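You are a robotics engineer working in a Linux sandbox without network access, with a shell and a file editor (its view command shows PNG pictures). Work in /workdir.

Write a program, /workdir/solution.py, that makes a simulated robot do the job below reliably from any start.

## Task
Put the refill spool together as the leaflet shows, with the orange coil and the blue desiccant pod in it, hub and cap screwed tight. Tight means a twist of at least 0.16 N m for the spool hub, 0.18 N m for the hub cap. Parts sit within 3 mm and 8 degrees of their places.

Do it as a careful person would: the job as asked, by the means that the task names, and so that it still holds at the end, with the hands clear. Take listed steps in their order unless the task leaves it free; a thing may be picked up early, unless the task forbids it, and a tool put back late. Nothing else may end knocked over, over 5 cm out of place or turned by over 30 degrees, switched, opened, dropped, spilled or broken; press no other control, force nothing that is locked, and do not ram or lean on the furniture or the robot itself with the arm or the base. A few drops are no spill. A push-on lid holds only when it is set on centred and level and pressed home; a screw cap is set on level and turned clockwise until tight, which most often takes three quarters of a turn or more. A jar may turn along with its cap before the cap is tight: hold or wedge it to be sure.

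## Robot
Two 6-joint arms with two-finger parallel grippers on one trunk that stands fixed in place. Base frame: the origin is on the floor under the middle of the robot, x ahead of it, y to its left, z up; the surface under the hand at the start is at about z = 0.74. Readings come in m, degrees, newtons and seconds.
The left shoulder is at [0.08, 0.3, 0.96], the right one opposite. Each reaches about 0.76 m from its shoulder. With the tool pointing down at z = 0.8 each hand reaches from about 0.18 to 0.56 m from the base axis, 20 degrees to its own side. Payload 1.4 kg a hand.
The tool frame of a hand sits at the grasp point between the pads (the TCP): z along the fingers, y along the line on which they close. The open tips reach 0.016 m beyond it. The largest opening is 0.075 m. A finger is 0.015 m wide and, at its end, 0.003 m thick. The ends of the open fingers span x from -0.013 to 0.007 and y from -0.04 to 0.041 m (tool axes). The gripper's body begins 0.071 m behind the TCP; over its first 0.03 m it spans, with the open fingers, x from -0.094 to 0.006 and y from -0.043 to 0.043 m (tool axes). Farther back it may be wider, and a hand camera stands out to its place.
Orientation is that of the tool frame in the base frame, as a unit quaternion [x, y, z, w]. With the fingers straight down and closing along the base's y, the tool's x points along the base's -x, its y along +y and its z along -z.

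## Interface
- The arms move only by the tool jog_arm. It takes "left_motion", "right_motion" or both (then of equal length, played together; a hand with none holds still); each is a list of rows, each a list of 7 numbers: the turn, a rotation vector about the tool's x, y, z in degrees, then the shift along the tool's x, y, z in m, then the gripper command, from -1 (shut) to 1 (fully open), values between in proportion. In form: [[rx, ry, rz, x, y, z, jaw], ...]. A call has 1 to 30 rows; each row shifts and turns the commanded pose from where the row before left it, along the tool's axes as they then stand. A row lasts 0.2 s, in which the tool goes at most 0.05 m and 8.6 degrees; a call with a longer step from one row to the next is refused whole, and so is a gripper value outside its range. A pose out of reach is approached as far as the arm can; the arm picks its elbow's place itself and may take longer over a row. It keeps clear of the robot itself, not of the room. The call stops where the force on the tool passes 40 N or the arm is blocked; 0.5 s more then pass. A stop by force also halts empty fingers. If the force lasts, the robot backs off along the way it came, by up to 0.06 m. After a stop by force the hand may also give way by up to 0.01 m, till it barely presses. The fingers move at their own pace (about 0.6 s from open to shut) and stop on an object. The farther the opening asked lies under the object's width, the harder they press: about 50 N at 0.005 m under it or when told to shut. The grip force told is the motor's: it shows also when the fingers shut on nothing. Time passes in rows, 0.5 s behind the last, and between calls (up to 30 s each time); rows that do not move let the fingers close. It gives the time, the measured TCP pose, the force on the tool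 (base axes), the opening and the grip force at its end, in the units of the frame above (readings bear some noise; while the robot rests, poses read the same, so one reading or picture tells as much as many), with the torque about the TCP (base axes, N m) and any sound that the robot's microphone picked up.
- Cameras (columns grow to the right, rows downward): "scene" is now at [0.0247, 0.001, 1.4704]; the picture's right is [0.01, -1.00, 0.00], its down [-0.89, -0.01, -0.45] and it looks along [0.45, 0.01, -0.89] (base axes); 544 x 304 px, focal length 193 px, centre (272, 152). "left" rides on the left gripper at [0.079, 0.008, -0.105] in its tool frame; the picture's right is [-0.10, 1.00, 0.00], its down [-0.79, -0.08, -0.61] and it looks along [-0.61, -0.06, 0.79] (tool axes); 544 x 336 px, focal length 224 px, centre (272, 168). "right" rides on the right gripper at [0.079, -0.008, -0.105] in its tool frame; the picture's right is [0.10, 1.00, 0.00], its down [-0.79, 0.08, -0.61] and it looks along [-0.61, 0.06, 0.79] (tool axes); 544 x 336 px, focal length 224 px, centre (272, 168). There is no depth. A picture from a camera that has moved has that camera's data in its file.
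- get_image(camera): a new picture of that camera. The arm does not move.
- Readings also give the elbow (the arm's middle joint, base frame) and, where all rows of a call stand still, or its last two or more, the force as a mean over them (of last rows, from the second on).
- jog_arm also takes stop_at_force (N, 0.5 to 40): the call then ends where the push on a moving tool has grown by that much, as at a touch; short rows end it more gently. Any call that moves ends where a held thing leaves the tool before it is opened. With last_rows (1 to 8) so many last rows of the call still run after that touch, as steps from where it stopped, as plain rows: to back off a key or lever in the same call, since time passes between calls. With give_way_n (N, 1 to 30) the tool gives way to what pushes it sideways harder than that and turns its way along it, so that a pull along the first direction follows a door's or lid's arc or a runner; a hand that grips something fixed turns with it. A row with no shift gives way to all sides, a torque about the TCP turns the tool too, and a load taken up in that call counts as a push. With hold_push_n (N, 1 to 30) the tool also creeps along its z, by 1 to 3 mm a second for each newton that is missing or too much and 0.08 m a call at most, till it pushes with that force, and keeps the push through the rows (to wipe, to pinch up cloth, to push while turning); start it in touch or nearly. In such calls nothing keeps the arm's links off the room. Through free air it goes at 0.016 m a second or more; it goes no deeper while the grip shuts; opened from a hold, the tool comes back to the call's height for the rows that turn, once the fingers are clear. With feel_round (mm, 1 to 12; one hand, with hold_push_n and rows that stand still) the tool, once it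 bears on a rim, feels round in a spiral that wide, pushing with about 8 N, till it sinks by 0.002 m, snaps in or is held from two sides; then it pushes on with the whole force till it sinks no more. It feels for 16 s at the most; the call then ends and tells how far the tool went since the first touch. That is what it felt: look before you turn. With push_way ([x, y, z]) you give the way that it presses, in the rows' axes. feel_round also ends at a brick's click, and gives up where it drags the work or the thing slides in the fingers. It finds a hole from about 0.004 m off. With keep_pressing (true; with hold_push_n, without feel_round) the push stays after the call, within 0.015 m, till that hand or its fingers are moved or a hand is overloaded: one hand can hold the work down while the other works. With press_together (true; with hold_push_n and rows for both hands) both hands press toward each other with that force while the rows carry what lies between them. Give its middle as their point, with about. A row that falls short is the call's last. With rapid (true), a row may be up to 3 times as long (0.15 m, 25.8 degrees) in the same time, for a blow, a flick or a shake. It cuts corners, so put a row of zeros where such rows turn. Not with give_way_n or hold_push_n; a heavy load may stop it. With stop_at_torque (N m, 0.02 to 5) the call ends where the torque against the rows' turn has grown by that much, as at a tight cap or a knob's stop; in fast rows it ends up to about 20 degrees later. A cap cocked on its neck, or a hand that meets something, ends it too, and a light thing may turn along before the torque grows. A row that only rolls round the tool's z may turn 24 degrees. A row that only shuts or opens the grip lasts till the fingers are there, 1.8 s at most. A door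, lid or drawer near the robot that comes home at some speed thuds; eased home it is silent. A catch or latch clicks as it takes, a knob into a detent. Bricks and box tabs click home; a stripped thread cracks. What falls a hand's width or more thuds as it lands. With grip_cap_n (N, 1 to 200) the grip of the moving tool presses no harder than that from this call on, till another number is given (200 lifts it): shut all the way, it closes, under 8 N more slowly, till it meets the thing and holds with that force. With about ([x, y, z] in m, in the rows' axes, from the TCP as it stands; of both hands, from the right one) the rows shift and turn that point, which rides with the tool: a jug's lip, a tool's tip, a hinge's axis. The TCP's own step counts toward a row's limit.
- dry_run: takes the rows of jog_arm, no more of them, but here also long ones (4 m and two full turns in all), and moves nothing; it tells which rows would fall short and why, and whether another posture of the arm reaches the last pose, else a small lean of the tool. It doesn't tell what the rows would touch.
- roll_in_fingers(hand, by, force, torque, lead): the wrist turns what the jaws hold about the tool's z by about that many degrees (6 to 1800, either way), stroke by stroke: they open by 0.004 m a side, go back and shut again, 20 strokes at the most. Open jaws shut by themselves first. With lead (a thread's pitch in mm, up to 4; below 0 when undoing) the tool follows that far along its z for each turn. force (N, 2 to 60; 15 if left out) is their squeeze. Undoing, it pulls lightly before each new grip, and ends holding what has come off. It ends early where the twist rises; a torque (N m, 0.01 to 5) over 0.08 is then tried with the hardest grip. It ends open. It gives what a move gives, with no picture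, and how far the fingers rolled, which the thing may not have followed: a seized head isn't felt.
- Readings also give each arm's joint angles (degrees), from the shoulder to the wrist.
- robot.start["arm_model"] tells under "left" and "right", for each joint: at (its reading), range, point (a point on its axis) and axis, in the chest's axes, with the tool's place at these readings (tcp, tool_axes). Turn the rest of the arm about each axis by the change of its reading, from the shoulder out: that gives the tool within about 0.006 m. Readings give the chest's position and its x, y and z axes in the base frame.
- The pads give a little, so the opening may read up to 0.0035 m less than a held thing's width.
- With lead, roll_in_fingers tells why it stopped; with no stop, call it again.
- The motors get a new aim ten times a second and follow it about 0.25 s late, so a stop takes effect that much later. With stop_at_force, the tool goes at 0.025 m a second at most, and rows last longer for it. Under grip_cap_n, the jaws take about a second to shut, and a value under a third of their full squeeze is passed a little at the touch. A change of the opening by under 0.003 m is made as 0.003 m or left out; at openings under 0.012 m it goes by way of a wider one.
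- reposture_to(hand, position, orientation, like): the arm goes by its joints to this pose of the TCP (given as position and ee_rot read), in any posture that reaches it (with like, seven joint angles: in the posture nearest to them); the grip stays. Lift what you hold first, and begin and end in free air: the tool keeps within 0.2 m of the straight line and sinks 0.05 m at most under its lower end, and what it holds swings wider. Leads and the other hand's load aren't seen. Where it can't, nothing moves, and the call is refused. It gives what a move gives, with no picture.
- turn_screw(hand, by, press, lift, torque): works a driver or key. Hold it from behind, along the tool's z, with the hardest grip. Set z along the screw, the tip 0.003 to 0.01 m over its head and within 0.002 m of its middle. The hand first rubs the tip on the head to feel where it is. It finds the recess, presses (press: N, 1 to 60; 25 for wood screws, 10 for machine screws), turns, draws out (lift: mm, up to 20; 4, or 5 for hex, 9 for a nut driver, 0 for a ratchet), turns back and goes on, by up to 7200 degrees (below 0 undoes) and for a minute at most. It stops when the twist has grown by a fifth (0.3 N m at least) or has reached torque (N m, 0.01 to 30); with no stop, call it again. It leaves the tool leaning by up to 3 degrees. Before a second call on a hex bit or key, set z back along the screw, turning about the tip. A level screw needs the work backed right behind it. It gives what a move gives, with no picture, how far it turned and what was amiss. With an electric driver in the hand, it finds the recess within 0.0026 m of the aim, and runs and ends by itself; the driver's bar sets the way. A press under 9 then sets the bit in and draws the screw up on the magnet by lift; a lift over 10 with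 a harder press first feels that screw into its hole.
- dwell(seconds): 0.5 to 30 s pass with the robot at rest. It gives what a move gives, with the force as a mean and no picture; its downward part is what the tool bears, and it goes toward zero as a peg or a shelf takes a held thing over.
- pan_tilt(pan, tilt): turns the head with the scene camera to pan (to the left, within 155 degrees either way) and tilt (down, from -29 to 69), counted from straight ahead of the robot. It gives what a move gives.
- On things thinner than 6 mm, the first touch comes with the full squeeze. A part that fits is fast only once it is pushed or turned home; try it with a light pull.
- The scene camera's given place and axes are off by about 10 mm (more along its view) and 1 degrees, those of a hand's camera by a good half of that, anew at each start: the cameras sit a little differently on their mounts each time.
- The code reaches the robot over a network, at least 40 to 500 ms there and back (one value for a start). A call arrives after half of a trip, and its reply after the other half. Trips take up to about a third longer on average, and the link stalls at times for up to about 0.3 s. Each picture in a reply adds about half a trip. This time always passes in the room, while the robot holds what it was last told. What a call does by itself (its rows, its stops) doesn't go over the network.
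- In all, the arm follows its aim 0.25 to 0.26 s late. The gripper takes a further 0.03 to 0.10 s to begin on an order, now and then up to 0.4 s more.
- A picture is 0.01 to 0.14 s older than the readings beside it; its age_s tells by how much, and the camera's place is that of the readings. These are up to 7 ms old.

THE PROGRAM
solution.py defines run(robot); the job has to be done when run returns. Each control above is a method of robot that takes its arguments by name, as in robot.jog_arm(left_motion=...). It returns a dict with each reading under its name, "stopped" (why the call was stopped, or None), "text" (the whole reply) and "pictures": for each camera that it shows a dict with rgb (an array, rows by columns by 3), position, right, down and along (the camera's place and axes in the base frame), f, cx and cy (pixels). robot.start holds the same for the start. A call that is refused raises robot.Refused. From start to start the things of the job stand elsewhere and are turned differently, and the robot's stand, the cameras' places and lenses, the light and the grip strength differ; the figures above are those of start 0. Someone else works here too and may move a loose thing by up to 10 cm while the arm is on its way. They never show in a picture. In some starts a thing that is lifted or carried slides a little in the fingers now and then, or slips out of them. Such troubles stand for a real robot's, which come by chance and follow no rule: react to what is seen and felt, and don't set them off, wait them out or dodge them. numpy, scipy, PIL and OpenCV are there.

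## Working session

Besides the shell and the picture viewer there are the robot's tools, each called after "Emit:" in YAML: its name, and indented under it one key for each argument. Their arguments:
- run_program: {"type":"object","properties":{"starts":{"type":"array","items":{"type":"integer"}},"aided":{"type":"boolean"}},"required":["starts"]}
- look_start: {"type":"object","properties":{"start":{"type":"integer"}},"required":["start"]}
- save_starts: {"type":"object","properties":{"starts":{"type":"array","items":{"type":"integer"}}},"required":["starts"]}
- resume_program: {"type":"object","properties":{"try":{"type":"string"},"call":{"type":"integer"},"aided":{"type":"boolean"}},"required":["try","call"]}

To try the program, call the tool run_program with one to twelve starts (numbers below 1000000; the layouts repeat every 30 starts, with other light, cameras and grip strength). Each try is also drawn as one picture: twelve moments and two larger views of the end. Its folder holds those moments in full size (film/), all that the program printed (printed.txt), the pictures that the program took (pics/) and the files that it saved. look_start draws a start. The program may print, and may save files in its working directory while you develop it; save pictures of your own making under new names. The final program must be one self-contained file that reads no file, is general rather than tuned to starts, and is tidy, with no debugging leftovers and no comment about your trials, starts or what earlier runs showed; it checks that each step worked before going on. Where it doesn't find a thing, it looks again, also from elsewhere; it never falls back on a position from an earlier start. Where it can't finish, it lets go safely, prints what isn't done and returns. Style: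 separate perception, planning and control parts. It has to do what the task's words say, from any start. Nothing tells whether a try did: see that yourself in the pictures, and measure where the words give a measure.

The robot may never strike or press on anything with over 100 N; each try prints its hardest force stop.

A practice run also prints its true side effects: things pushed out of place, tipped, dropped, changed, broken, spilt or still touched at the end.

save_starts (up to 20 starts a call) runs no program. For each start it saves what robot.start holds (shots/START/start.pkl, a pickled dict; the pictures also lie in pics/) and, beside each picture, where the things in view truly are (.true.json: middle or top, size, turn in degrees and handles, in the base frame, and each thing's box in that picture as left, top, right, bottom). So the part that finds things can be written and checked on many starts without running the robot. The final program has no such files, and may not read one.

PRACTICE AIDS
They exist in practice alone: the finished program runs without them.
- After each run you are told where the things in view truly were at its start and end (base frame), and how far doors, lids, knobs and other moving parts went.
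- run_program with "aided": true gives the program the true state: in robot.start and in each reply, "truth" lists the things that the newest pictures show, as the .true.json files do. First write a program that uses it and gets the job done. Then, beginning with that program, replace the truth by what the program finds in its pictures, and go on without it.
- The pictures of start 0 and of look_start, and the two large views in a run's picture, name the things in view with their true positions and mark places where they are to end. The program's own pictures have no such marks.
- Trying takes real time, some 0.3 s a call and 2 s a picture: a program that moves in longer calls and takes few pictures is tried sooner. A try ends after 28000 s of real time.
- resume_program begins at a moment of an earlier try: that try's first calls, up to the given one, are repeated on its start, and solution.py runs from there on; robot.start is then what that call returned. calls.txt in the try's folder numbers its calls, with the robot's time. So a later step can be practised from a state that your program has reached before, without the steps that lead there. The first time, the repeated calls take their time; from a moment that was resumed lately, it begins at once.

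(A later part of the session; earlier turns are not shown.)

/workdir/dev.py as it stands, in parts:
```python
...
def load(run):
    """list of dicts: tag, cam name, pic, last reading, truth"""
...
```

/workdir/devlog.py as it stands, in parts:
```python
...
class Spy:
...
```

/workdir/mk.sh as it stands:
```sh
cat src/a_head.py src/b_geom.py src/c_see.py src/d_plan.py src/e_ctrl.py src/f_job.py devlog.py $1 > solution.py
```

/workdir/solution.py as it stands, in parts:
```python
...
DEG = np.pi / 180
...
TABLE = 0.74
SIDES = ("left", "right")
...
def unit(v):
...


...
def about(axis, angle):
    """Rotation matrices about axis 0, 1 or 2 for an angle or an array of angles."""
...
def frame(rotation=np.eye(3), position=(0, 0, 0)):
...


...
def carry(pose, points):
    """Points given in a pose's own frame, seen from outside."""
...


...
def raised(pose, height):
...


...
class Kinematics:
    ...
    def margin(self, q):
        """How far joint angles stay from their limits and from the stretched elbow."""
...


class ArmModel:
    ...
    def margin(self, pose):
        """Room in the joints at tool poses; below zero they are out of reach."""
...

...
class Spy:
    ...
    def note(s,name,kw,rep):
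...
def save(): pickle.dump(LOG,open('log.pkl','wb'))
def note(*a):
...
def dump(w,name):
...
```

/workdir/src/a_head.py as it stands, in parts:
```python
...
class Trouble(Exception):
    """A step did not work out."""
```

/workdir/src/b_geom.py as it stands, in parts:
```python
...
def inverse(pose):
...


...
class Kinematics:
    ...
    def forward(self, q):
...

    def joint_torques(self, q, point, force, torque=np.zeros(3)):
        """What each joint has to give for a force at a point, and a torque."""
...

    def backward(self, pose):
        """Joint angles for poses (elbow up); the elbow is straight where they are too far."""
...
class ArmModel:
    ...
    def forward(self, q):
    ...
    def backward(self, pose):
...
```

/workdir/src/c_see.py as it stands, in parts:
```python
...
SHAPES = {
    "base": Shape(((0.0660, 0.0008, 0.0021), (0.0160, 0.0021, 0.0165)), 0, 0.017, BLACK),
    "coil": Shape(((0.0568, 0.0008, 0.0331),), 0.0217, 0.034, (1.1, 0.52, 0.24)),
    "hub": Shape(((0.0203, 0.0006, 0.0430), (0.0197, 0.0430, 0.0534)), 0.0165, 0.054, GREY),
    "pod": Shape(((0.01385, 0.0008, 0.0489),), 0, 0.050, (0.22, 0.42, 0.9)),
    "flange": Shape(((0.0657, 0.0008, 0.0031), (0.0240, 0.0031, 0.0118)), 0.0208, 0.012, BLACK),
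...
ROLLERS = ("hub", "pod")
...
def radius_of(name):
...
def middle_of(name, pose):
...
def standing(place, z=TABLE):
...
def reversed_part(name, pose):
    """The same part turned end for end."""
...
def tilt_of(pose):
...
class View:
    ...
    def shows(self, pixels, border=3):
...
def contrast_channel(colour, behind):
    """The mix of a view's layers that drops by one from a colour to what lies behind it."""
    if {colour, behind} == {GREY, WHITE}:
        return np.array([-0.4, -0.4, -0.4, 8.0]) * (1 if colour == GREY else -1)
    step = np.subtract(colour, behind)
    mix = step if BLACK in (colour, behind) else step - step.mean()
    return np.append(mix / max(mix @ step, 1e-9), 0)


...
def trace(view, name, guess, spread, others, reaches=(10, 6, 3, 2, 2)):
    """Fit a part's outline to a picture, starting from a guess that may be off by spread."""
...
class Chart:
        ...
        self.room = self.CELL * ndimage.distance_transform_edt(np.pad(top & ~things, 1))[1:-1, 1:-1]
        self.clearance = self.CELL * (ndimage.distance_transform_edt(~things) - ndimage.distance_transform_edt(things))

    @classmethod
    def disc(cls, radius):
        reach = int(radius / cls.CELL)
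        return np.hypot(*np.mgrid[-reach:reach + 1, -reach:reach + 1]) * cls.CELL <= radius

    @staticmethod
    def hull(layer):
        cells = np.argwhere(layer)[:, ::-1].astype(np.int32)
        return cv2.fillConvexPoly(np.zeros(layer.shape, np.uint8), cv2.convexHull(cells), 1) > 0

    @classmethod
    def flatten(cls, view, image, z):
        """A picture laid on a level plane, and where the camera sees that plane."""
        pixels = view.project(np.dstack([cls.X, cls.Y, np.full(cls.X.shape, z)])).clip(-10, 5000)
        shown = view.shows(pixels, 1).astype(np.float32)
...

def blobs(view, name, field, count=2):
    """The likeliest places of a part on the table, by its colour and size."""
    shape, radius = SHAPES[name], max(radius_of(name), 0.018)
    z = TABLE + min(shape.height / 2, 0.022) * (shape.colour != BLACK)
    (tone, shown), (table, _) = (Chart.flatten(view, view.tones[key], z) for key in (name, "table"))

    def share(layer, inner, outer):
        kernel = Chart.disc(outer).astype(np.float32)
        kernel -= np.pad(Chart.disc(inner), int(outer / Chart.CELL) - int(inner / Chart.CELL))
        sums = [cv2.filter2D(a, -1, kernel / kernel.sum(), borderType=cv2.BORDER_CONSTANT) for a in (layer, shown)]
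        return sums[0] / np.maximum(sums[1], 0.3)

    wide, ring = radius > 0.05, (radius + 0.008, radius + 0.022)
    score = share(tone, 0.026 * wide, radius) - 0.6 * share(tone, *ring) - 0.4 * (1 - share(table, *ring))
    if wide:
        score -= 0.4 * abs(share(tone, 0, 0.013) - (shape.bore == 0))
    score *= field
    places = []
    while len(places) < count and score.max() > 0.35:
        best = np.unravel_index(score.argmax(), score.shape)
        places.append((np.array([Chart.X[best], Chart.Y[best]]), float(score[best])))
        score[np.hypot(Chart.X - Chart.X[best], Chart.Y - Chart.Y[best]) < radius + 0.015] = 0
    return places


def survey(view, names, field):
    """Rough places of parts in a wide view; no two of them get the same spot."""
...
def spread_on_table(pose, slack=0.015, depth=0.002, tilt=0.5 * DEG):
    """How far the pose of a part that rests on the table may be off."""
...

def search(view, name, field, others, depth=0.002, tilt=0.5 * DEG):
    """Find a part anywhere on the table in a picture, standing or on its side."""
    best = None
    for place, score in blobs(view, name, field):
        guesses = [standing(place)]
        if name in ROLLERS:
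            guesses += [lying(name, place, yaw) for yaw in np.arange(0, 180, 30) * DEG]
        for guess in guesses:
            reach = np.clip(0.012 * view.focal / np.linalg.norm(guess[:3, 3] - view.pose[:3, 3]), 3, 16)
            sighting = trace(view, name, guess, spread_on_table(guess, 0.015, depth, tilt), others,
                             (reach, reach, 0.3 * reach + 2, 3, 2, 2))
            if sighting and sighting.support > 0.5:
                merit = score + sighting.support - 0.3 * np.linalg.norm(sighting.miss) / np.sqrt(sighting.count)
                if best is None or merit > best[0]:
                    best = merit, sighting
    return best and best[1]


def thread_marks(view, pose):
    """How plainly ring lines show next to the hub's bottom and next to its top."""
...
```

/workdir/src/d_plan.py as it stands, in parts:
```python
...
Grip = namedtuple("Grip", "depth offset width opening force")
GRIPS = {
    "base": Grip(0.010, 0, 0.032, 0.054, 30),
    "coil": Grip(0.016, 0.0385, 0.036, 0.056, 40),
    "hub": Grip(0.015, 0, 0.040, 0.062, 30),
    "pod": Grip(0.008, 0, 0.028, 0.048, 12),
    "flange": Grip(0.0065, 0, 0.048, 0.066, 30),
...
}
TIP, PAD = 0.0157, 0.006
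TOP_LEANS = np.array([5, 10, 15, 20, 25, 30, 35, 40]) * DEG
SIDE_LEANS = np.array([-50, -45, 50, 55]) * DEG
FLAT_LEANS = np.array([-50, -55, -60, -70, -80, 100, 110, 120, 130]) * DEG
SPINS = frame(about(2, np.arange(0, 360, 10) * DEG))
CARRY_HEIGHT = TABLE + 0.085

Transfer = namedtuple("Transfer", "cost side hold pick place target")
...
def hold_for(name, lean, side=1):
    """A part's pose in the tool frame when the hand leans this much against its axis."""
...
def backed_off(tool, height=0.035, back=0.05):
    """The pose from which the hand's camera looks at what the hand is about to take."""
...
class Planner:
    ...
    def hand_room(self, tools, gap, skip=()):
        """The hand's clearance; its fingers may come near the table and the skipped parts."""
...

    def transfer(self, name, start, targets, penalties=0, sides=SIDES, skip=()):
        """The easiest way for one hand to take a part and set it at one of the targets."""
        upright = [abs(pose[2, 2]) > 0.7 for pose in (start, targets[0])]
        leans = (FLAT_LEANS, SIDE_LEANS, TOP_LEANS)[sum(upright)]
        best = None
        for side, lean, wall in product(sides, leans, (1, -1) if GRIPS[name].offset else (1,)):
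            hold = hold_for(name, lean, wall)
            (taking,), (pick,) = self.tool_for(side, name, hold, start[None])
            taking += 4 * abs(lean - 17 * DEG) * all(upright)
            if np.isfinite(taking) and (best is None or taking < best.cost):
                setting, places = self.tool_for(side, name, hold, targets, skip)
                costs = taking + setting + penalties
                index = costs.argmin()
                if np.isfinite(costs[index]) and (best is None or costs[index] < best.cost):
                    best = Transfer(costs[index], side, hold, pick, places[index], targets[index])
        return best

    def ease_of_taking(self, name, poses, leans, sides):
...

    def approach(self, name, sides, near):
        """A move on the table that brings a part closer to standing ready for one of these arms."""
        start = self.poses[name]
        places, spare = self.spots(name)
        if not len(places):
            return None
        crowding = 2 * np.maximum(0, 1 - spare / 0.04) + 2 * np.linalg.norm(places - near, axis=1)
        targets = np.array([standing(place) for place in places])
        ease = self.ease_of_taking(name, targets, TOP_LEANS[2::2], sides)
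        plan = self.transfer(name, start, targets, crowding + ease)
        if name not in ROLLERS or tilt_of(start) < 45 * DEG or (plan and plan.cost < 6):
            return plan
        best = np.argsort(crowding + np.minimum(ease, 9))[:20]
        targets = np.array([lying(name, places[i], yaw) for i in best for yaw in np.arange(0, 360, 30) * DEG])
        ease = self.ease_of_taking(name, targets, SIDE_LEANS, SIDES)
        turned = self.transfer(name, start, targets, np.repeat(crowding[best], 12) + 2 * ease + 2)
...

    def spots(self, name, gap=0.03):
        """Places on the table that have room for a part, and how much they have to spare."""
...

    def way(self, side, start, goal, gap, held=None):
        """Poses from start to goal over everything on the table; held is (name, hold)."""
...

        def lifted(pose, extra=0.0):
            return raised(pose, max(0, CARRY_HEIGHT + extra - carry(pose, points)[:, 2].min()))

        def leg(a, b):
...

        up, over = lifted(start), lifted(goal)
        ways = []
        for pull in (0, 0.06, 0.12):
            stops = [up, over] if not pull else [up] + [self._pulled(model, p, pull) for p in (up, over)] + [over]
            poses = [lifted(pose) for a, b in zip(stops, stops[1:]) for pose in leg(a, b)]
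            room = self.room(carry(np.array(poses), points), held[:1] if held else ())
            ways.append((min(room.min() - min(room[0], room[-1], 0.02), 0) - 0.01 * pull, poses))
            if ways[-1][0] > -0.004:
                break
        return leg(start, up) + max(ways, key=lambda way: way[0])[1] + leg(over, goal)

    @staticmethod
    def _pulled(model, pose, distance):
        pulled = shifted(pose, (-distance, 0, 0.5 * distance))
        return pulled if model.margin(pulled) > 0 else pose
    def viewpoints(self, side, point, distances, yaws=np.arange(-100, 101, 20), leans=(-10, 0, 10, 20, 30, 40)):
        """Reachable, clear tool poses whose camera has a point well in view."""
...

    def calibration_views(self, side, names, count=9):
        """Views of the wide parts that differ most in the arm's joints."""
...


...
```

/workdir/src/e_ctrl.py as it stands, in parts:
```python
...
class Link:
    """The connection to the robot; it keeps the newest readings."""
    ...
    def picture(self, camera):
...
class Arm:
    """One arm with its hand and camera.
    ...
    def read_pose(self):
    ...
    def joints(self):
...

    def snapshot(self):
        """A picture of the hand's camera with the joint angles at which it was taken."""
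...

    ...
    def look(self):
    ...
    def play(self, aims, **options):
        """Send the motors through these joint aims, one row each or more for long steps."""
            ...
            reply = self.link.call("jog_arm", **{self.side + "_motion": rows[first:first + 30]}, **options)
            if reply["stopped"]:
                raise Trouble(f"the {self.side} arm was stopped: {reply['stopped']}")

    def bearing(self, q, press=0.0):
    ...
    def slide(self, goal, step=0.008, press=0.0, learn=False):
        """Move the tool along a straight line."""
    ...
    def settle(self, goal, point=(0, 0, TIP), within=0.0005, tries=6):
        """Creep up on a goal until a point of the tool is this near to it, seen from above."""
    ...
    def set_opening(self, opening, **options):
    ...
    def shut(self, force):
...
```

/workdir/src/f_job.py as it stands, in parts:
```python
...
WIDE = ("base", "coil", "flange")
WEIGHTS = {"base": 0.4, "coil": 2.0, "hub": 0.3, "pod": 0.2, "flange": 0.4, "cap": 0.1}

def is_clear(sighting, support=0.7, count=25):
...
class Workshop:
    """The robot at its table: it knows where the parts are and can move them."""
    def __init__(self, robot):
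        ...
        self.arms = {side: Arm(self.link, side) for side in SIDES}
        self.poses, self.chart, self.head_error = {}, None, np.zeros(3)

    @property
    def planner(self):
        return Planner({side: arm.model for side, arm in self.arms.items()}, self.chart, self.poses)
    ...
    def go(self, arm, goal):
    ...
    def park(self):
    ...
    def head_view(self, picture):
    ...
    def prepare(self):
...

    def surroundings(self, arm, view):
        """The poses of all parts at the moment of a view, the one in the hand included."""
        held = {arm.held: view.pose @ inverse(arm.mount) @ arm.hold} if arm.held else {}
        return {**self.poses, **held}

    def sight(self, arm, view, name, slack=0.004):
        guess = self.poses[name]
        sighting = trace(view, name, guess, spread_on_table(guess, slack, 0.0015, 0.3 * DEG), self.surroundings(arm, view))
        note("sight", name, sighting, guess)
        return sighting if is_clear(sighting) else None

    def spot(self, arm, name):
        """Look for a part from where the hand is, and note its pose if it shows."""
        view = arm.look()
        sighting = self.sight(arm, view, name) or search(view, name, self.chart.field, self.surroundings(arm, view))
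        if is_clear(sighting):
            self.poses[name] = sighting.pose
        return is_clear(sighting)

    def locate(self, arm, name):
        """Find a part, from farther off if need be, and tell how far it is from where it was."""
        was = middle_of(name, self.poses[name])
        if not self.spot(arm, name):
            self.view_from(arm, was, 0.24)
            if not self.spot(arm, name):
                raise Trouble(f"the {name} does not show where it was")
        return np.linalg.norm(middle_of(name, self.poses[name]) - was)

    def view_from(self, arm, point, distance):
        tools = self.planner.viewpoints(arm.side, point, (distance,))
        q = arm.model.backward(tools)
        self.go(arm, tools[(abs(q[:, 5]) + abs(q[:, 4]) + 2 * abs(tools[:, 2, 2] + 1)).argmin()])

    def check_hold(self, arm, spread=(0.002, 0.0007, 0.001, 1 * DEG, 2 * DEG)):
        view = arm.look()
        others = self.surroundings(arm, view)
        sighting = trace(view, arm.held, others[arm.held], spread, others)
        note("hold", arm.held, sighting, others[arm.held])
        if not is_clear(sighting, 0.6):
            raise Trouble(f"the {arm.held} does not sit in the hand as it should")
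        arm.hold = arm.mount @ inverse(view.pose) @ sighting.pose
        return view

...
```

```bash
cd /workdir; sed -i 's/np.array(\[-0.4, -0.4, -0.4, 8.0\])/np.array([-0.35, -0.35, -0.35, 8.0])/' src/c_see.py
python3 - <<'E'
import re
s=open('src/f_job.py').read()
s=s.replace('''        if not is_clear(sighting, 0.6):
            raise Trouble(f"the {arm.held} does not sit in the hand as it should")
        arm.hold = arm.mount @ inverse(view.pose) @ sighting.pose
''','''        if is_clear(sighting, 0.6):
            arm.hold = arm.mount @ inverse(view.pose) @ sighting.pose
''')
open('src/f_job.py','w').write(s)
s=open('devlog.py').read()
s+='''
def restore(robot,path):
    d=pickle.load(open(path,'rb'))
    def back(x):
        if isinstance(x,dict): return {k:back(v) for k,v in x.items()}
        if isinstance(x,tuple) and len(x)==3 and isinstance(x[0],str) and x[0]=='OBJ':
            o=object.__new__(globals()[x[1]]);o.__dict__.update(back(x[2]));return o
        return x
    d=back(d);w=object.__new__(Workshop);w.link=Link(Spy(robot));arms=d.pop('arms');w.__dict__.update(d);w.arms={}
    for s,a in arms.items():
        w.arms[s]=object.__new__(Arm);w.arms[s].__dict__.update(a);w.arms[s].link=w.link
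    return w
def tr(*names): return ' '.join('%s %s y%s t%s'%(n,(np.array(TRUTH[n]['centre'])*1000).round(1),TRUTH[n].get('yaw'),TRUTH[n].get('tilt')) for n in names if n in TRUTH)
def wrench(arm):
    q=arm.joints();a=arm.kinematics.backward(arm.aim);p=arm.kinematics.forward(q)[:3,3]
    J=np.array([arm.kinematics.joint_torques(q,p,e[:3],e[3:]) for e in np.eye(6)]).T
    return np.linalg.solve(J,(a-q)*arm.STIFFNESS)
'''
open('devlog.py','w').write(s)
E
cp exp7.py exp8.py; sh mk.sh exp8.py; python3 - <<'E'
import pickle
log=pickle.load(open('/workdir/runs/014_start1/log.pkl','rb'))
for i in (98,99,100,102):
    n,kw,r=log[i];print(n,list(r.keys()));print(r['text'][:900]);print(r.get('truth',[''])[:1])
E
```

```text
jog_arm ['stopped', 'text', 'time', 'left_position', 'left_ee_rot', 'left_contact_force', 'left_wrist_torque', 'left_finger_gap', 'left_finger_force', 'left_joint angles', 'left_elbow', 'right_position', 'right_ee_rot', 'right_contact_force', 'right_wrist_torque', 'right_finger_gap', 'right_finger_force', 'right_joint angles', 'right_elbow', "left joints allow a turn about the tool's z of", 'chest position', 'chest axes', 'head pan, tilt', 'truth', 'pictures']
time: 244.3
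left_position: [0.3997, 0.3221, 0.7728]
left_ee_rot: [-0.006, 0.93, 0.017, 0.367]
left_contact_force: [1.0, 0.0, 1.0]
left_wrist_torque: [0.02, -0.02, 0.02]
left_finger_gap: 0.0615
left_finger_force: 0.1
left_joint angles: [-3.5, 19.2, 0.0, 150.8, -33.0, 89.7, -2.7]
left_elbow: [0.1662, 0.307, 1.2091]
right_position: [0.2534, -0.5266, 0.9638]
right_ee_rot: [0.378, 0.925, -0.041, 0.013]
right_contact_force: [-1.4, 0.8, 0.5]
right_wrist_torque: [-0.04, 0.03, -0.01]
right_finger_gap: 0.075
right_finger_force: 0.1
right_joint angles: [-47.1, 12.2, 0.0, 94.3, 70.2, 93.6, -2.7]
right_elbow: [0.1121, -0.356, 1.2179]
left joints allow a turn about the tool's z of: [120.0, -120.0]
chest position: [-0.0001, -0.0001, 0.96]
chest axes: [[1.0, 0.0, 0.0], [0.0, 1.0, 0.0], [0.0, 0.0, 1.0]]
head pan, tilt: [0.0, 55.9]
[{'name': 'spool base', 'centre': [0.335, 0.128, 0.748], 'size': [0.131, 0.131, 0.017], 'yaw': 176.0, 'tilt': 0, 'foot_top_z': [0.74, 0.757]}]
jog_arm ['stopped', 'text', 'time', 'left_position', 'left_ee_rot', 'left_contact_force', 'left_wrist_torque', 'left_finger_gap', 'left_finger_force', 'left_joint angles', 'left_elbow', 'right_position', 'right_ee_rot', 'right_contact_force', 'right_wrist_torque', 'right_finger_gap', 'right_finger_force', 'right_joint angles', 'right_elbow', "left joints allow a turn about the tool's z of", 'chest position', 'chest axes', 'head pan, tilt', 'truth', 'pictures']
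time: 245.9
left_position: [0.3985, 0.3211, 0.7723]
left_ee_rot: [-0.005, 0.931, 0.014, 0.364]
left_contact_force: [0.4, 0.8, -0.2]
left_wrist_torque: [0.0, 0.01, 0.01]
left_finger_gap: 0.0615
left_finger_force: 0.1
left_joint angles: [-3.5, 19.2, 0.0, 150.8, -32.7, 89.4, -2.7]
left_elbow: [0.1662, 0.307, 1.2091]
right_position: [0.2534, -0.5266, 0.9638]
right_ee_rot: [0.378, 0.925, -0.041, 0.013]
right_contact_force: [-0.4, -0.2, 0.7]
right_wrist_torque: [-0.06, 0.0, -0.04]
right_finger_gap: 0.075
right_finger_force: 0.1
right_joint angles: [-47.1, 12.2, 0.0, 94.3, 70.2, 93.6, -2.7]
right_elbow: [0.1121, -0.356, 1.2179]
left joints allow a turn about the tool's z of: [120.0, -120.0]
chest position: [-0.0001, -0.0001, 0.96]
chest axes: [[1.0, 0.0, 0.0], [0.0, 1.0, 0.0], [0.0, 0.0, 1.0]]
head pan, tilt: [0.0, 55.9]
[{'name': 'spool base', 'centre': [0.335, 0.128, 0.748], 'size': [0.131, 0.131, 0.017], 'yaw': 176.0, 'tilt': 0, 'foot_top_z': [0.74, 0.757]}]
jog_arm ['stopped', 'text', 'time', 'left_position', 'left_ee_rot', 'left_contact_force', 'left_mean force', 'left_wrist_torque', 'left_finger_gap', 'left_finger_force', 'left_joint angles', 'left_elbow', 'right_position', 'right_ee_rot', 'right_contact_force', 'right_mean force', 'right_wrist_torque', 'right_finger_gap', 'right_finger_force', 'right_joint angles', 'right_elbow', "left joints allow a turn about the tool's z of", 'chest position', 'chest axes', 'head pan, tilt', 'truth', 'pictures']
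time: 248.1
left_position: [0.3985, 0.321, 0.7723]
left_ee_rot: [-0.005, 0.931, 0.015, 0.364]
left_contact_force: [0.2, 0.0, 0.2]
left_mean force: [0.16, -0.02, 0.04]
left_wrist_torque: [-0.01, 0.01, -0.05]
left_finger_gap: 0.0399
left_finger_force: 27.1
left_joint angles: [-3.5, 19.2, 0.0, 150.8, -32.7, 89.4, -2.7]
left_elbow: [0.1658, 0.3061, 1.2089]
right_position: [0.2534, -0.5266, 0.9638]
right_ee_rot: [0.378, 0.925, -0.041, 0.013]
right_contact_force: [0.0, 1.2, -0.2]
right_mean force: [-0.34, 0.52, -0.14]
right_wrist_torque: [-0.01, 0.01, -0.05]
right_finger_gap: 0.075
right_finger_force: 0.1
right_joint angles: [-47.1, 12.2, 0.0, 94.3, 70.2, 93.6, -2.7]
right_elbow: [0.1121, -0.356, 1.2179]
left joints allow a turn about the tool's z of: [120.0, -120.0]
chest position: [-0.0001, -0.0001, 0.96]
chest axes: [[1.0, 0.0, 0.0], [0.0, 1.0, 0.0], [0.0, 0.0, 1.0]]
head pan, tilt: [0.0, 5
[{'name': 'spool base', 'centre': [0.335, 0.128, 0.748], 'size': [0.131, 0.131, 0.017], 'yaw': 176.0, 'tilt': 0, 'foot_top_z': [0.74, 0.757]}]
get_image ['stopped', 'text', 'taken', 'truth', 'pictures']
taken
[{'name': 'spool base', 'centre': [0.335, 0.128, 0.748], 'size': [0.131, 0.131, 0.017], 'yaw': 176.0, 'tilt': 0, 'foot_top_z': [0.74, 0.757]}]
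```

Emit:
run_program:
  starts: [1]
  aided: true

```text
start 1: the program ran to its end; ended at 145 s after 52 calls; force stops 0; side effects: none; picture: runs/015_start1/film.png
truly, at the start (base frame, m): spool base middle [0.336, 0.128, 0.748], turned 176.0 degrees; filament coil middle [0.497, 0.165, 0.757], turned -78.0 degrees; desiccant pod middle [0.41, -0.136, 0.765], turned -91.0 degrees; top flange middle [0.436, -0.269, 0.746], turned -23.0 degrees; spool hub middle [0.335, 0.283, 0.76], turned -92.0 degrees; hub cap middle [0.311, -0.12, 0.75], turned 58.0 degrees
truly, at the end (base frame, m): spool base middle [0.336, 0.128, 0.748], turned 176.0 degrees; filament coil middle [0.497, 0.163, 0.757], turned -80.0 degrees; desiccant pod middle [0.41, -0.136, 0.765], turned -91.0 degrees; top flange middle [0.436, -0.269, 0.746], turned -23.0 degrees; spool hub middle [0.335, 0.283, 0.76], turned -92.0 degrees; hub cap middle [0.311, -0.12, 0.75], turned 58.0 degrees; spool leaflet middle [0.688, -0.061, 0.873], turned -93.0 degrees
```

```bash
cd /workdir; cat runs/015_start1/out.txt; tail -12 runs/015_start1/calls.txt | cut -c1-200
```

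```text
41 112s calibrated 21 [ 1.6  3.3 10.5]
41 112s calibrated 37 [1.8 3.4 6.4]
41 112s {'cap': array([-15.,  -1.]), 'base': array([-12.,   1.]), 'hub': array([-15.,  -4.]), 'flange': array([-12.,  -0.]), 'coil': array([-12.,   0.]), 'pod': array([-6., -5.])}
41 112s plan left 0.195
44 128s sight base s1.00 n143 [ 0.9 -1.7  0.5 -0.1  0.1] at [324.7 127.  749. ] err [-11.  -1.   1.] tilt 0
44 128s plan left 0.1944
46 132s sight coil s0.80 n149 [1.7 0.4 1.3 0.1 0.2] at [487.2 165.8 758.3] err [-10.   1.   1.] tilt 0
48 135s sight coil s0.80 n132 [-0.3 -0.3  0.4 -0.1 -0. ] at [487.  165.5 758.7] err [-10.   0.   2.] tilt 0
51 142s grip coil [-0.37 -0.63 -1.27] 0.0376 36.1
52 145s STOPPED jog_arm stopped in row 8 (left hand): the held thing left the tool; the commanded pose is now the measured one
52 145s Traceback (most recent call last):
  File "solution.py", line 1334, in run
    if w.pick('coil',plan): break
       ~~~~~~^^^^^^^^^^^^^
  File "solution.py", line 1235, in pick
    arm.slide(raised(arm.pose(), 0.04))
    ~~~~~~~~~^^^^^^^^^^^^^^^^^^^^^^^^^^
  File "solution.py", line 1035, in slide
    self.follow([blend(start, goal, i / count) for i in range(1, count + 1)], press, learn)
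    ~~~~~~~~~~~^^^^^^^^^^^^^^^^^^^^^^^^^^^^^^^^^^^^^^^^^^^^^^^^^^^^^^^^^^^^^^^^^^^^^^^^^^^^
  File "solution.py", line 1024, in follow
    self.play(first + aims + aims[-1:] * 2 + [self.bearing(path[-1], press)])
    ~~~~~~~~~^^^^^^^^^^^^^^^^^^^^^^^^^^^^^^^^^^^^^^^^^^^^^^^^^^^^^^^^^^^^^^^^
  File "solution.py", line 1006, in play
    raise Trouble(f"the {self.side} arm was stopped: {reply['stopped']}")
<run_path>.Trouble: the left arm was stopped: stopped in row 8 (left hand): the held thing left the tool; the commanded pose is now the measured one

41 112.7 s get_image
42 122.7 s jog_arm
43 127.5 s jog_arm
44 127.8 s get_image
45 131.6 s jog_arm
46 131.9 s get_image
47 135.3 s jog_arm
48 135.7 s get_image
49 138.7 s jog_arm
50 140.3 s jog_arm
51 142.2 s jog_arm
52 145.2 s jog_arm
```

```bash
cd /workdir; python3 - <<'E'
import pickle
log=pickle.load(open('/workdir/runs/015_start1/log.pkl','rb'))
for i in (51,52):
    n,kw,r=log[i];print(n,len(kw['left_motion']),{k:v for k,v in r.items() if k.startswith('left') or k in('stopped','time')}, list(r['pictures']))
print(log[52][2]['text'][:300]);print(log[52][2]['text'][-300:])
E
grep -n "def restore" devlog.py; grep -n "is_clear(sighting, 0.6)" src/f_job.py
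```

```text
jog_arm 2 {'stopped': None, 'time': 142.2, 'left_position': [0.508, 0.1971, 0.7796], 'left_ee_rot': [0.171, 0.972, -0.01, 0.16], 'left_contact_force': [0.9, 0.1, 0.1], 'left_mean force': [0.18, -0.11, -0.08], 'left_wrist_torque': [0.01, -0.02, -0.02], 'left_finger_gap': 0.0376, 'left_finger_force': 36.1, 'left_joint angles': [13.6, 44.9, 0.0, 88.7, 28.0, 90.0, -6.4], 'left_elbow': [0.261, 0.252, 1.1471], "left joints allow a turn about the tool's z of": [110.0, -130.0]} []
jog_arm 10 {'stopped': 'stopped in row 8 (left hand): the held thing left the tool; the commanded pose is now the measured one', 'time': 145.2, 'left_position': [0.5134, 0.1963, 0.8248], 'left_ee_rot': [0.17, 0.97, -0.01, 0.172], 'left_contact_force': [-0.4, 0.3, -0.5], 'left_wrist_torque': [-0.03, 0.0, 0.05], 'left_finger_gap': 0.0, 'left_finger_force': 40.7, 'left_joint angles': [13.5, 40.4, 0.0, 85.5, 34.3, 90.0, -6.4], 'left_elbow': [0.2459, 0.2551, 1.1609], "left joints allow a turn about the tool's z of": [110.0, -130.0]} []
time: 145.2
left_position: [0.5134, 0.1963, 0.8248]
left_ee_rot: [0.17, 0.97, -0.01, 0.172]
left_contact_force: [-0.4, 0.3, -0.5]
left_wrist_torque: [-0.03, 0.0, 0.05]
left_finger_gap: 0.0
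left_finger_force: 40.7
left_joint angles: [13.5, 40.4, 0.0, 85.5, 34.3, 90.0, -6.4]
left_elbow: [0.2459, 0.255
left joints allow a turn about the tool's z of: [110.0, -130.0]
chest position: [-0.0001, -0.0001, 0.96]
chest axes: [[1.0, 0.0, 0.0], [0.0, 1.0, 0.0], [0.0, 0.0, 1.0]]
head pan, tilt: [-0.1, 55.9]
stopped in row 8 (left hand): the held thing left the tool; the commanded pose is now the measured one
46:def restore(robot,path):
132:        if is_clear(sighting, 0.6):
```

```bash
cd /workdir; python3 - <<'E'
s=open('src/e_ctrl.py').read()
s=s.replace('''            if reply["stopped"]:
                raise Trouble(''','''            if reply["stopped"]:
                self.aim = self.read_pose()
                raise Trouble(''')
s=s.replace('''    def snapshot(self):''','''    def is_holding(self):
        return self.held is not None and abs(self.gap() - GRIPS[self.held].width) < 0.005

    def part_pose(self):
        return self.pose() @ self.hold

    def snapshot(self):''')
open('src/e_ctrl.py','w').write(s)

s=open('src/c_see.py').read()
s=s.replace('''def blobs(view, name, field, count=2):
    """The likeliest places of a part on the table, by its colour and size."""
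    shape, radius = SHAPES[name], max(radius_of(name), 0.018)
    z = TABLE + min''','''def blobs(view, name, field, level=TABLE, count=2):
    """The likeliest places of a part on the table, by its colour and size."""
    shape, radius = SHAPES[name], max(radius_of(name), 0.018)
    z = level + min''')
s=s.replace('''def search(view, name, field, others, depth=0.002, tilt=0.5 * DEG):''','''def search(view, name, field, others, depth=0.002, tilt=0.5 * DEG, level=TABLE):''')
s=s.replace('''    for place, score in blobs(view, name, field):
        guesses = [standing(place)]''','''    for place, score in blobs(view, name, field, level):
        guesses = [standing(place, level)]''')
s=s.replace('''merit = score + sighting.support - 0.3 * np.linalg.norm(sighting.miss) / np.sqrt(sighting.count)''','merit = score + sighting.support')
open('src/c_see.py','w').write(s)

s=open('src/d_plan.py').read()
s=s.replace('''CARRY_HEIGHT = TABLE + 0.085
''','''SCREW_LEANS = np.array([10, 15, 20]) * DEG
''')
s=s.replace('''    def transfer(self, name, start, targets, penalties=0, sides=SIDES, skip=()):''','''    def transfer(self, name, start, targets, penalties=0, sides=SIDES, skip=(), top_leans=TOP_LEANS):''')
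s=s.replace('''leans = (FLAT_LEANS, SIDE_LEANS, TOP_LEANS)[sum(upright)]''','''leans = (FLAT_LEANS, SIDE_LEANS, top_leans)[sum(upright)]''')
s=s.replace('''    def approach(self, name, sides, near):''','''    def approach(self, name, near, sides, leans):''')
s=s.replace('''ease = self.ease_of_taking(name, targets, TOP_LEANS[2::2], sides)''','''ease = self.ease_of_taking(name, targets, leans[1::2], sides)''')
s=s.replace('''        def lifted(pose, extra=0.0):
            return raised(pose, max(0, CARRY_HEIGHT + extra - carry(pose, points)[:, 2].min()))
''','''        def lifted(pose, height):
            return raised(pose, max(0, TABLE + height - carry(pose, points)[:, 2].min()))
''')
a=s.index('        up, over = lifted(start), lifted(goal)');b=s.index('    @staticmethod\n    def _pulled')
s=s[:a]+'''        ways = []
        for height, pull in [(0.03, 0), (0.06, 0)] * bool(held) + [(0.085, 0), (0.085, 0.06), (0.085, 0.12)]:
            up, over = lifted(start, height), lifted(goal, height)
            stops = [up, over] if not pull else [up] + [self._pulled(model, p, pull) for p in (up, over)] + [over]
            poses = [lifted(pose, height) for a, b in zip(stops, stops[1:]) for pose in leg(a, b)]
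            room = self.room(carry(np.array(poses), points))
            wanted = min(room[0], room[-1], 0.02) if height > 0.08 else 0.024
            ways.append((min(room.min() - wanted, 0) - 0.01 * pull, leg(start, up) + poses + leg(over, goal)))
            if ways[-1][0] > -0.004:
                return ways[-1][1]
        return max(ways[-3:], key=lambda way: way[0])[1]

'''+s[b:]
s=s.replace('''    def spots(self, name, gap=0.03):''','''    def stroke(self, side, name, pose, hold, skip):
        """The longest clockwise turn that a hand can give a part: its first pose and its angle."""
        model = self.models[side]
        tools = pose @ SPINS @ inverse(hold)
        rolls = model.backward(tools)[:, 5]
        tools, rolls = tools[np.argsort(-rolls)], -np.sort(-rolls)
        free = (abs(rolls) < 100 * DEG) & (model.margin(tools) > 3 * DEG) & (model.margin(raised(tools, 0.04)) > 0)
        free &= self.hand_room(tools, GRIPS[name].opening, (name, *skip)) > 0.005
        runs, count = ndimage.label(free)
        if not count:
            return tools[0], 0.0
        longest = runs == np.bincount(runs)[1:].argmax() + 1
        return tools[longest][0], (longest.sum() - 1) * 10 * DEG

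    def screwing_strain(self, side, place):
        """How awkward it is for an arm to turn the hub and the cap at a place."""
        pose, hold = standing(place, TABLE + 0.01), hold_for("hub", SCREW_LEANS[1])
        first, angle = self.stroke(side, "hub", pose, hold, SHAPES)
        if angle < 90 * DEG:
            return np.inf
        return 2 * (190 * DEG - angle) + 3 * max(0, 1 - self.models[side].margin(first) / (15 * DEG))

    def building_spots(self):
        """Places to build the spool on and their costs; the first is where the base lies."""
        places, spare = self.spots("base", 0.012)
        near = abs(places[:, 1]) < 0.25
        places, spare = np.vstack([self.poses["base"][:2, 3], places[near]]), np.append(0.03, spare[near])
        strains = np.sort([[self.screwing_strain(side, place) for side in SIDES] for place in places])
        costs = strains[:, 0] + 0.5 * np.minimum(strains[:, 1], 5) + 2 * np.maximum(0, 1 - spare / 0.03)
        return np.array([standing(place) for place in places]), costs

    def spots(self, name, gap=0.03):''')
s=s.replace('''    def calibration_views(''','''    def close_view(self, point, distance, across=np.zeros(3), sides=SIDES):
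        """The arm and tool pose that best show a point, if possible square to a direction."""
        options = []
        for side in sides:
            tools = self.viewpoints(side, point, (distance, 1.25 * distance))
            if len(tools):
                q, sights = self.models[side].backward(tools), carry(tools, CAMERA[None])[:, 0] - point
                costs = (3 * abs(unit(sights) @ across) + 8 * np.linalg.norm(sights, axis=1) - unit(sights)[:, 2]
                         + 0.2 * abs(q[:, 5]) + 0.3 * abs(q[:, 4]) + 0.3 * abs(q[:, 0]))
                options.append((costs.min(), side, tools[costs.argmin()]))
        if not options:
            raise Trouble("no hand gets near enough to look")
        return min(options, key=lambda option: option[0])[1:]

    def calibration_views(''')
s=s.replace('''TIP, PAD = 0.0157, 0.006
''','''TIP, PAD = 0.0157, 0.006
CAMERA = np.array([0.079, 0, -0.105])
''')
s=s.replace('"hub": Grip(0.015, 0, 0.040, 0.062, 30)','"hub": Grip(0.013, 0, 0.040, 0.062, 30)')
open('src/d_plan.py','w').write(s)

s=open('src/f_job.py').read()
a=s.index('    def surroundings(self')
head=s[:a]
head=head.replace('''WEIGHTS = {''','''SEATS = {"base": 0.0, "coil": 0.0037, "hub": 0.003, "pod": 0.017, "flange": 0.038, "cap": 0.045}
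WEIGHTS = {''')
head=head.replace('''        self.poses, self.chart, self.head_error = {}, None, np.zeros(3)
''','''        self.poses, self.chart, self.head_error = {}, None, np.zeros(3)
        self.unsure = {"hub"}
        self.stack = []
''')
body='''    def surroundings(self, arm, view):
        """The poses of all parts at the moment of a view, the one in the hand included."""
        held = {arm.held: view.pose @ inverse(arm.mount) @ arm.hold} if arm.held else {}
        return {**self.poses, **held}

    def sight(self, arm, view, name, slack=0.004):
        guess = self.poses[name]
        sighting = trace(view, name, guess, spread_on_table(guess, slack, 0.0015, 0.3 * DEG), self.surroundings(arm, view))
        note("sight", name, sighting, guess)
        return sighting if is_clear(sighting) else None

    def spot(self, arm, name):
        """Look for a loose part from where the hand is, and note its pose if it shows."""
        view = arm.look()
        sighting = name not in self.unsure and self.sight(arm, view, name)
        if not sighting:
            sighting = search(view, name, self.chart.field, self.surroundings(arm, view))
            note("sight", name, sighting, self.poses[name])
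            if is_clear(sighting) and name in ROLLERS and (name == "hub" or tilt_of(sighting.pose) > 45 * DEG):
                self.unsure.add(name)
        if is_clear(sighting):
            self.poses[name] = sighting.pose
        return view if is_clear(sighting) else None

    def view_from(self, point, distance, across=np.zeros(3), sides=SIDES):
        side, tool = self.planner.close_view(point, distance, across, sides)
        self.arms[side].opening = Arm.FULL_GAP
        self.go(self.arms[side], tool)
        return self.arms[side]

    def find(self, name):
        """Find a loose part again: from farther off, else with the head camera."""
        if self.spot(self.view_from(middle_of(name, self.poses[name]), 0.22), name):
            return
        self.park()
        loose = [other for other in SHAPES if other not in self.stack]
        places = survey(self.head_view(self.link.picture("scene")), loose, self.chart.field)
        if name in places:
            self.poses[name] = standing(places[name])
            if self.spot(self.view_from(middle_of(name, self.poses[name]), 0.16), name):
                return
        raise Trouble(f"the {name} is not to be found")

    def locate(self, arm, name):
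        """Look at a loose part anew and tell whether it is still about where it was."""
        was = middle_of(name, self.poses[name])
        if not self.spot(arm, name):
            self.find(name)
            return False
        return np.linalg.norm(middle_of(name, self.poses[name]) - was) < 0.008 and name not in self.unsure

    def examine(self, name):
        """Make out how a part lies and which of its ends is which."""
        self.find(name)
        for distance in (0.09, 0.075, 0.11):
            pose = self.poses[name]
            view = self.spot(self.view_from(middle_of(name, pose), distance, pose[:3, 2]), name)
            marks = view and thread_marks(view, self.poses[name])
            note("marks", marks)
            if marks and max(marks) > 2.5 * min(marks):
                if marks[0] > marks[1]:
                    self.poses[name] = reversed_part(name, self.poses[name])
                return self.unsure.discard(name)
        raise Trouble(f"the ends of the {name} can't be told apart")

    def check_hold(self, arm, spread=(0.002, 0.0007, 0.001, 1 * DEG, 2 * DEG)):
        """Measure how the part sits in the fingers."""
        view = arm.look()
        others = self.surroundings(arm, view)
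        sighting = trace(view, arm.held, others[arm.held], spread, others)
        note("hold", arm.held, sighting, others[arm.held])
        if not arm.is_holding():
            raise Trouble(f"the {arm.held} has slipped from the fingers")
        if is_clear(sighting, 0.6):
            arm.hold = arm.mount @ inverse(view.pose) @ sighting.pose
        return view

    # ---- handling

    def tool_at(self, pose, hold, like):
        """The tool pose for a hold on a part at this pose, spun about its axis to be most like another."""
        local = inverse(pose) @ like @ hold
        spin = np.arctan2(local[1, 0] - local[0, 1], local[0, 0] + local[1, 1])
        return pose @ frame(about(2, spin)) @ inverse(hold)

    def grip(self, arm, name, hold, like):
        """Lower the open fingers round a part and close them on it."""
        tool = self.tool_at(self.poses[name], hold, like)
        arm.slide(tool, 0.005)
        error = arm.settle(tool, within=0.001, tries=4)
        gap = arm.shut(GRIPS[name].force)
        note("grip", name, error * 1000, gap, self.link.readings[arm.side + "_finger_force"])
        if abs(gap - GRIPS[name].width) > 0.005:
            raise Trouble(f"the fingers did not close on the {name}")
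        arm.held, arm.hold = name, inverse(arm.pose()) @ self.tool_at(self.poses.pop(name), hold, arm.pose()) @ hold

    def pick(self, name, plan):
        """Take a loose part, unless it turns out to lie otherwise than planned for."""
        arm, grip = self.arms[plan.side], GRIPS[name]
        arm.opening = arm.FULL_GAP
        self.go(arm, backed_off(plan.pick))
        if not self.locate(arm, name):
            return False
        above = grip.depth + 0.012 if abs(self.poses[name][2, 2]) > 0.7 else 0.04
        arm.opening = grip.opening
        arm.slide(raised(self.tool_at(self.poses[name], plan.hold, plan.pick), above), learn=True)
        if not self.locate(arm, name):
            return False
        self.grip(arm, name, plan.hold, plan.pick)
        arm.weight = WEIGHTS[name]
        arm.slide(raised(arm.pose(), 0.03))
        self.check_hold(arm)
        return True

    def release(self, arm, rise=0.05):
        name = arm.held
        self.poses[name] = arm.part_pose()
        arm.held, arm.weight = None, 0.0
        arm.play([arm.joints()] * 2)
        arm.set_opening(GRIPS[name].opening)
        if rise:
            arm.slide(raised(arm.pose(), rise))

    def set_down(self, arm, target, like):
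        """Put the held part on the table."""
        name = arm.held
        self.go(arm, raised(self.tool_at(target, arm.hold, like), 0.03))
        self.check_hold(arm)
        tool = self.tool_at(target, arm.hold, like)
        arm.slide(raised(tool, 0.004), 0.005)
        arm.settle(raised(tool, 0.003), arm.hold[:3, 3], 0.002, 2)
        arm.slide(raised(tool, -0.002), 0.003)
        note("down", name, (arm.part_pose() - target)[:3, 3] * 1000)
        self.release(arm)
        self.poses[name] = target

    def fetch(self, name, targets, penalties=0, sides=SIDES, leans=TOP_LEANS):
        """Take a part so that it can be set at one of the targets; if need be, shift it first."""
        for _ in range(10):
            if name in self.unsure:
                self.examine(name)
            pose = self.poses[name]
            direct = tilt_of(pose) < 45 * DEG and self.planner.transfer(name, pose, targets, penalties, sides, self.stack, leans)
            plan = direct or self.planner.approach(name, targets[0][:2, 3], sides, leans)
            if not plan:
                raise Trouble(f"no hand can take the {name}")
            arm = self.arms[plan.side]
            note("plan", name, plan.side, bool(direct), plan.cost, (arm.model.backward(plan.pick) / DEG).round(), (arm.model.backward(plan.place) / DEG).round())
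            if self.pick(name, plan):
                if direct:
                    return arm, plan
                self.set_down(arm, plan.target, plan.place)
        raise Trouble(f"the {name} could not be taken")

    def recover(self):
        """After a mishap, empty the hands and lift them."""
        for arm in self.arms.values():
            name = arm.held
            if arm.is_holding():
                arm.slide(raised(arm.pose(), 0.04))
                places, spare = self.planner.spots(name, 0.015)
                raise NotImplementedError
            elif name:
                self.poses[name] = standing(arm.part_pose()[:2, 3])
                arm.held, arm.weight = None, 0.0
                arm.opening = arm.FULL_GAP
                arm.slide(raised(arm.pose(), 0.05))
                self.find(name)
            elif arm.pose()[2, 3] < TABLE + 0.1:
                arm.set_opening(arm.FULL_GAP)
                arm.slide(raised(arm.pose(), 0.05))

    def attempt(self, step, tries=4):
        for left in reversed(range(tries)):
            try:
                return step()
            except Trouble as trouble:
                note("TROUBLE", trouble)
                if not left:
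                    raise
                self.recover()

    # ---- the steps

    def seat(self, name):
        return standing(self.poses["base"][:2, 3], TABLE + SEATS[name])

    def screwing_sides(self):
        return [side for side in SIDES if self.planner.screwing_strain(side, self.poses["base"][:2, 3]) < 4]

    def check_stack(self, arm, view=None):
        view = view or arm.look()
        for name in self.stack:
            sighting = self.sight(arm, view, name)
            if sighting:
                self.poses[name] = sighting.pose

    def place_base(self):
        targets, costs = self.planner.building_spots()
        note("spots", costs[0], costs.min(), targets[costs.argmin()][:2, 3])
        if costs[0] > costs.min() + 1:
            arm, plan = self.fetch("base", targets, 2 * costs)
            self.set_down(arm, plan.target, plan.place)
            self.locate(arm, "base")
        self.stack.append("base")

    def place_coil(self):
        arm, plan = self.fetch("coil", self.seat("coil")[None])
        self.go(arm, raised(self.tool_at(self.seat("coil"), arm.hold, plan.place), 0.035))
        self.check_stack(arm, self.check_hold(arm))
        self.set_down(arm, self.seat("coil"), plan.place)
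        self.stack.append("coil")
        self.check_stack(arm)

    def hover_hub(self):
        arm, plan = self.fetch("hub", self.seat("hub")[None], sides=self.screwing_sides(), leans=SCREW_LEANS)
        first, angle = self.planner.stroke(arm.side, "hub", self.seat("hub"), arm.hold, self.stack)
        note("stroke", angle / DEG)
        self.go(arm, raised(self.tool_at(self.seat("hub"), arm.hold, plan.place), 0.045))
        self.check_stack(arm, self.check_hold(arm))


'''
open('src/f_job.py','w').write(head+body)
E
cat > exp9.py <<'E'
def run(robot):
    w=Workshop(Spy(robot))
    try:
        w.prepare();note({n:((p[:2,3]-TRUTH[n]['centre'][:2])*1000).round() for n,p in w.poses.items()})
        for step in (w.place_base,w.place_coil,w.hover_hub): w.attempt(step)
        dump(w,'hover')
    except Exception: note(traceback.format_exc())
    finally: save()
E
sh mk.sh exp9.py; python3 -c "import ast;ast.parse(open('solution.py').read())"
```

```text
(no output)
```

Emit:
run_program:
  starts: [1]
  aided: true

```text
start 1: the program ran to its end; ended at 276 s after 116 calls; force stops 0; side effects: sp hub is still touched; picture: runs/016_start1/film.png
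truly, at the start (base frame, m): spool base middle [0.336, 0.128, 0.748], turned 176.0 degrees; filament coil middle [0.497, 0.165, 0.757], turned -78.0 degrees; desiccant pod middle [0.41, -0.136, 0.765], turned -91.0 degrees; top flange middle [0.436, -0.269, 0.746], turned -23.0 degrees; spool hub middle [0.335, 0.283, 0.76], turned -92.0 degrees; hub cap middle [0.311, -0.12, 0.75], turned 58.0 degrees
truly, at the end (base frame, m): spool base middle [0.336, 0.128, 0.748], turned 176.0 degrees; filament coil middle [0.337, 0.128, 0.761], turned -88.0 degrees; desiccant pod middle [0.41, -0.136, 0.765], turned -91.0 degrees; top flange middle [0.436, -0.269, 0.746], turned -23.0 degrees; spool hub middle [0.337, 0.13, 0.817], turned 37.0 degrees; hub cap middle [0.311, -0.12, 0.75], turned 58.0 degrees; spool leaflet middle [0.688, -0.061, 0.873], turned -93.0 degrees
```

```bash
cd /workdir; cat $(ls -d runs/* | tail -1)/out.txt
```

```text
41 112s calibrated 20 [1.6 3.5 9.9]
41 112s calibrated 36 [1.8 3.1 3.7]
41 112s {'cap': array([-15.,  -1.]), 'base': array([-12.,   1.]), 'hub': array([-15.,  -4.]), 'flange': array([-12.,  -0.]), 'coil': array([-12.,   0.]), 'pod': array([-6., -5.])}
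41 112s spots 0.5284 0.0 [0.31 0.04]
41 112s plan coil left True 0.1961 [-23.  43.   3. -64.  -0.  -7.] [-41.  21.  39. -79.   2.   1.]
44 128s sight coil s0.77 n143 [ 0.8 -2.   1.1  0.1  0.1] at [486.2 163.3 758.1] err [-11.  -2.   1.] tilt 0
46 131s sight coil s0.77 n130 [-0.5 -0.5  0.4 -0.1  0. ] at [485.7 162.8 758.5] err [-11.  -2.   2.] tilt 0
52 143s grip coil [-0.2   0.1  -0.79] 0.0382 36.1
54 146s hold coil s0.80 n110 [ 0.2  0.4 -0.7  0.2 -0.9] at [485.3 163.2 783.6] err [-10.   0.   3.] tilt 1
56 150s hold coil s0.86 n117 [-0.2 -0.2  0.1  0.1  0.1] at [320.9 128.5 794.4] err [-11.  -0.   1.] tilt 1
56 150s sight base s0.93 n65 [ 1.6 -1.   1.1  0.1 -0.1] at [325.1 127.7 749.6] err [-11.  -0.   2.] tilt 0
58 153s hold coil s0.85 n115 [-0.1 -0.   0.   0.   0.1] at [322.9 126.9 791.9] err [-12.  -0.   1.] tilt 1
60 158s down coil [ 0.27 -0.1   1.47]
64 164s sight base s0.98 n57 [-0.4 -0.2 -0.1 -0.   0. ] at [324.7 127.5 749.5] err [-11.  -1.   1.] tilt 0
64 164s sight coil s0.80 n129 [-0.4 -0.4  1.4  0.1  0.2] at [324.8 127.3 762.1] err [-12.  -1.   1.] tilt 0
66 168s sight hub s0.82 n99 [  1.7 -21.8  19.7 -57.3   0.9] at [322.6 284.1 759.8] err [-12.   1.  -0.] tilt 90
68 172s sight hub s0.85 n97 [-0.1  0.   0.6 -1.   0.2] at [323.  284.1 760.4] err [-12.   1.   0.] tilt 90
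68 172s marks [np.float32(0.08818919), np.float32(0.002383914)]
68 172s plan hub left False 7.0645 [ -5.  19.  46. -67.  13.  92.] [  2.  25.  37. -75.   1.  -3.]
70 179s sight hub s0.91 n106 [ 0.5 -0.1 -1.1  0.  -0. ] at [323.4 284.  759.3] err [-12.   1.  -1.] tilt 90
72 182s sight hub s0.92 n108 [-0.7  0.8  0.4 -0.1  0.1] at [322.6 284.8 759.7] err [-12.   2.  -0.] tilt 90
74 188s grip hub [ 0.48 -0.51  0.31] 0.0399 26.4
76 190s hold hub s0.88 n52 [-0.8  0.5 -1.3  0.   0.3] at [321.6 287.  790.5] err [-12.   4.  -1.] tilt 90
78 196s hold hub s0.93 n57 [-2.4 -0.  -0.2  0.   0.3] at [368.3 321.9 789.1] err [-9.  1. -1.] tilt 88
80 201s down hub [ 0.39  0.8  -1.1 ]
83 207s plan hub left False 2.3671 [   4.   15.   69. -127.   -1.   -3.] [ 31.  52.  17. -34. -32.  36.]
85 211s sight hub s0.84 n103 [-0.9 -2.2  0.5 -0.3 -0.1] at [369.1 318.  760.8] err [-10.   1.   1.] tilt 90
87 214s sight hub s0.90 n120 [-0.4  0.7  0.7 -0.  -0.1] at [368.7 318.6 761.4] err [-10.   2.   1.] tilt 90
92 225s grip hub [-0.27  0.01 -0.61] 0.0398 30.6
94 228s hold hub s0.80 n95 [-0.7  0.2 -1.3 -0.3 -0.1] at [371.4 318.8 794.3] err [-10.   2.   1.] tilt 91
96 234s hold hub s0.81 n95 [0.  0.1 0.9 0.1 0.1] at [307.2 323.8 795.3] err [-13.   4.  -3.] tilt 2
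100 243s down hub [-0.83  2.35 -1.82]
103 249s plan hub left True 0.2006 [  3.   6.  53. -78.   1.  -4.] [-34.  18.  37. -73.  -0.  -6.]
105 254s sight hub s0.74 n84 [ 0.7  0.1 -1.5  0.1 -0.1] at [310.6 320.1 765.5] err [-10.   0.  -1.] tilt 0
107 259s sight hub s0.86 n98 [0.2 0.5 0.9 0.2 0.1] at [310.8 320.5 766.4] err [-10.   1.  -1.] tilt 0
112 269s grip hub [ 0.37 -0.53 -0.86] 0.0394 26.4
114 272s hold hub s0.95 n77 [-0.4  0.3 -0.2 -0.1  1.5] at [311.5 321.  798.3] err [-11.   1.  -1.] tilt 1
114 272s stroke 190.0
116 276s hold hub s0.67 n55 [-0.6 -0.3  0.6 -0.9 -0.5] at [325.4 128.4 816.9] err [-12.  -2.  -0.] tilt 2
116 276s sight base s1.00 n58 [-0.5 -1.   0.  -0.   0.1] at [324.2 126.5 749.5] err [-12.  -1.   1.] tilt 0
116 276s sight coil s0.80 n118 [-0.4 -0.7  0.3  0.3  0.4] at [324.5 126.6 762.4] err [-12.  -1.   1.] tilt 0
116 276s DUMP hover
```

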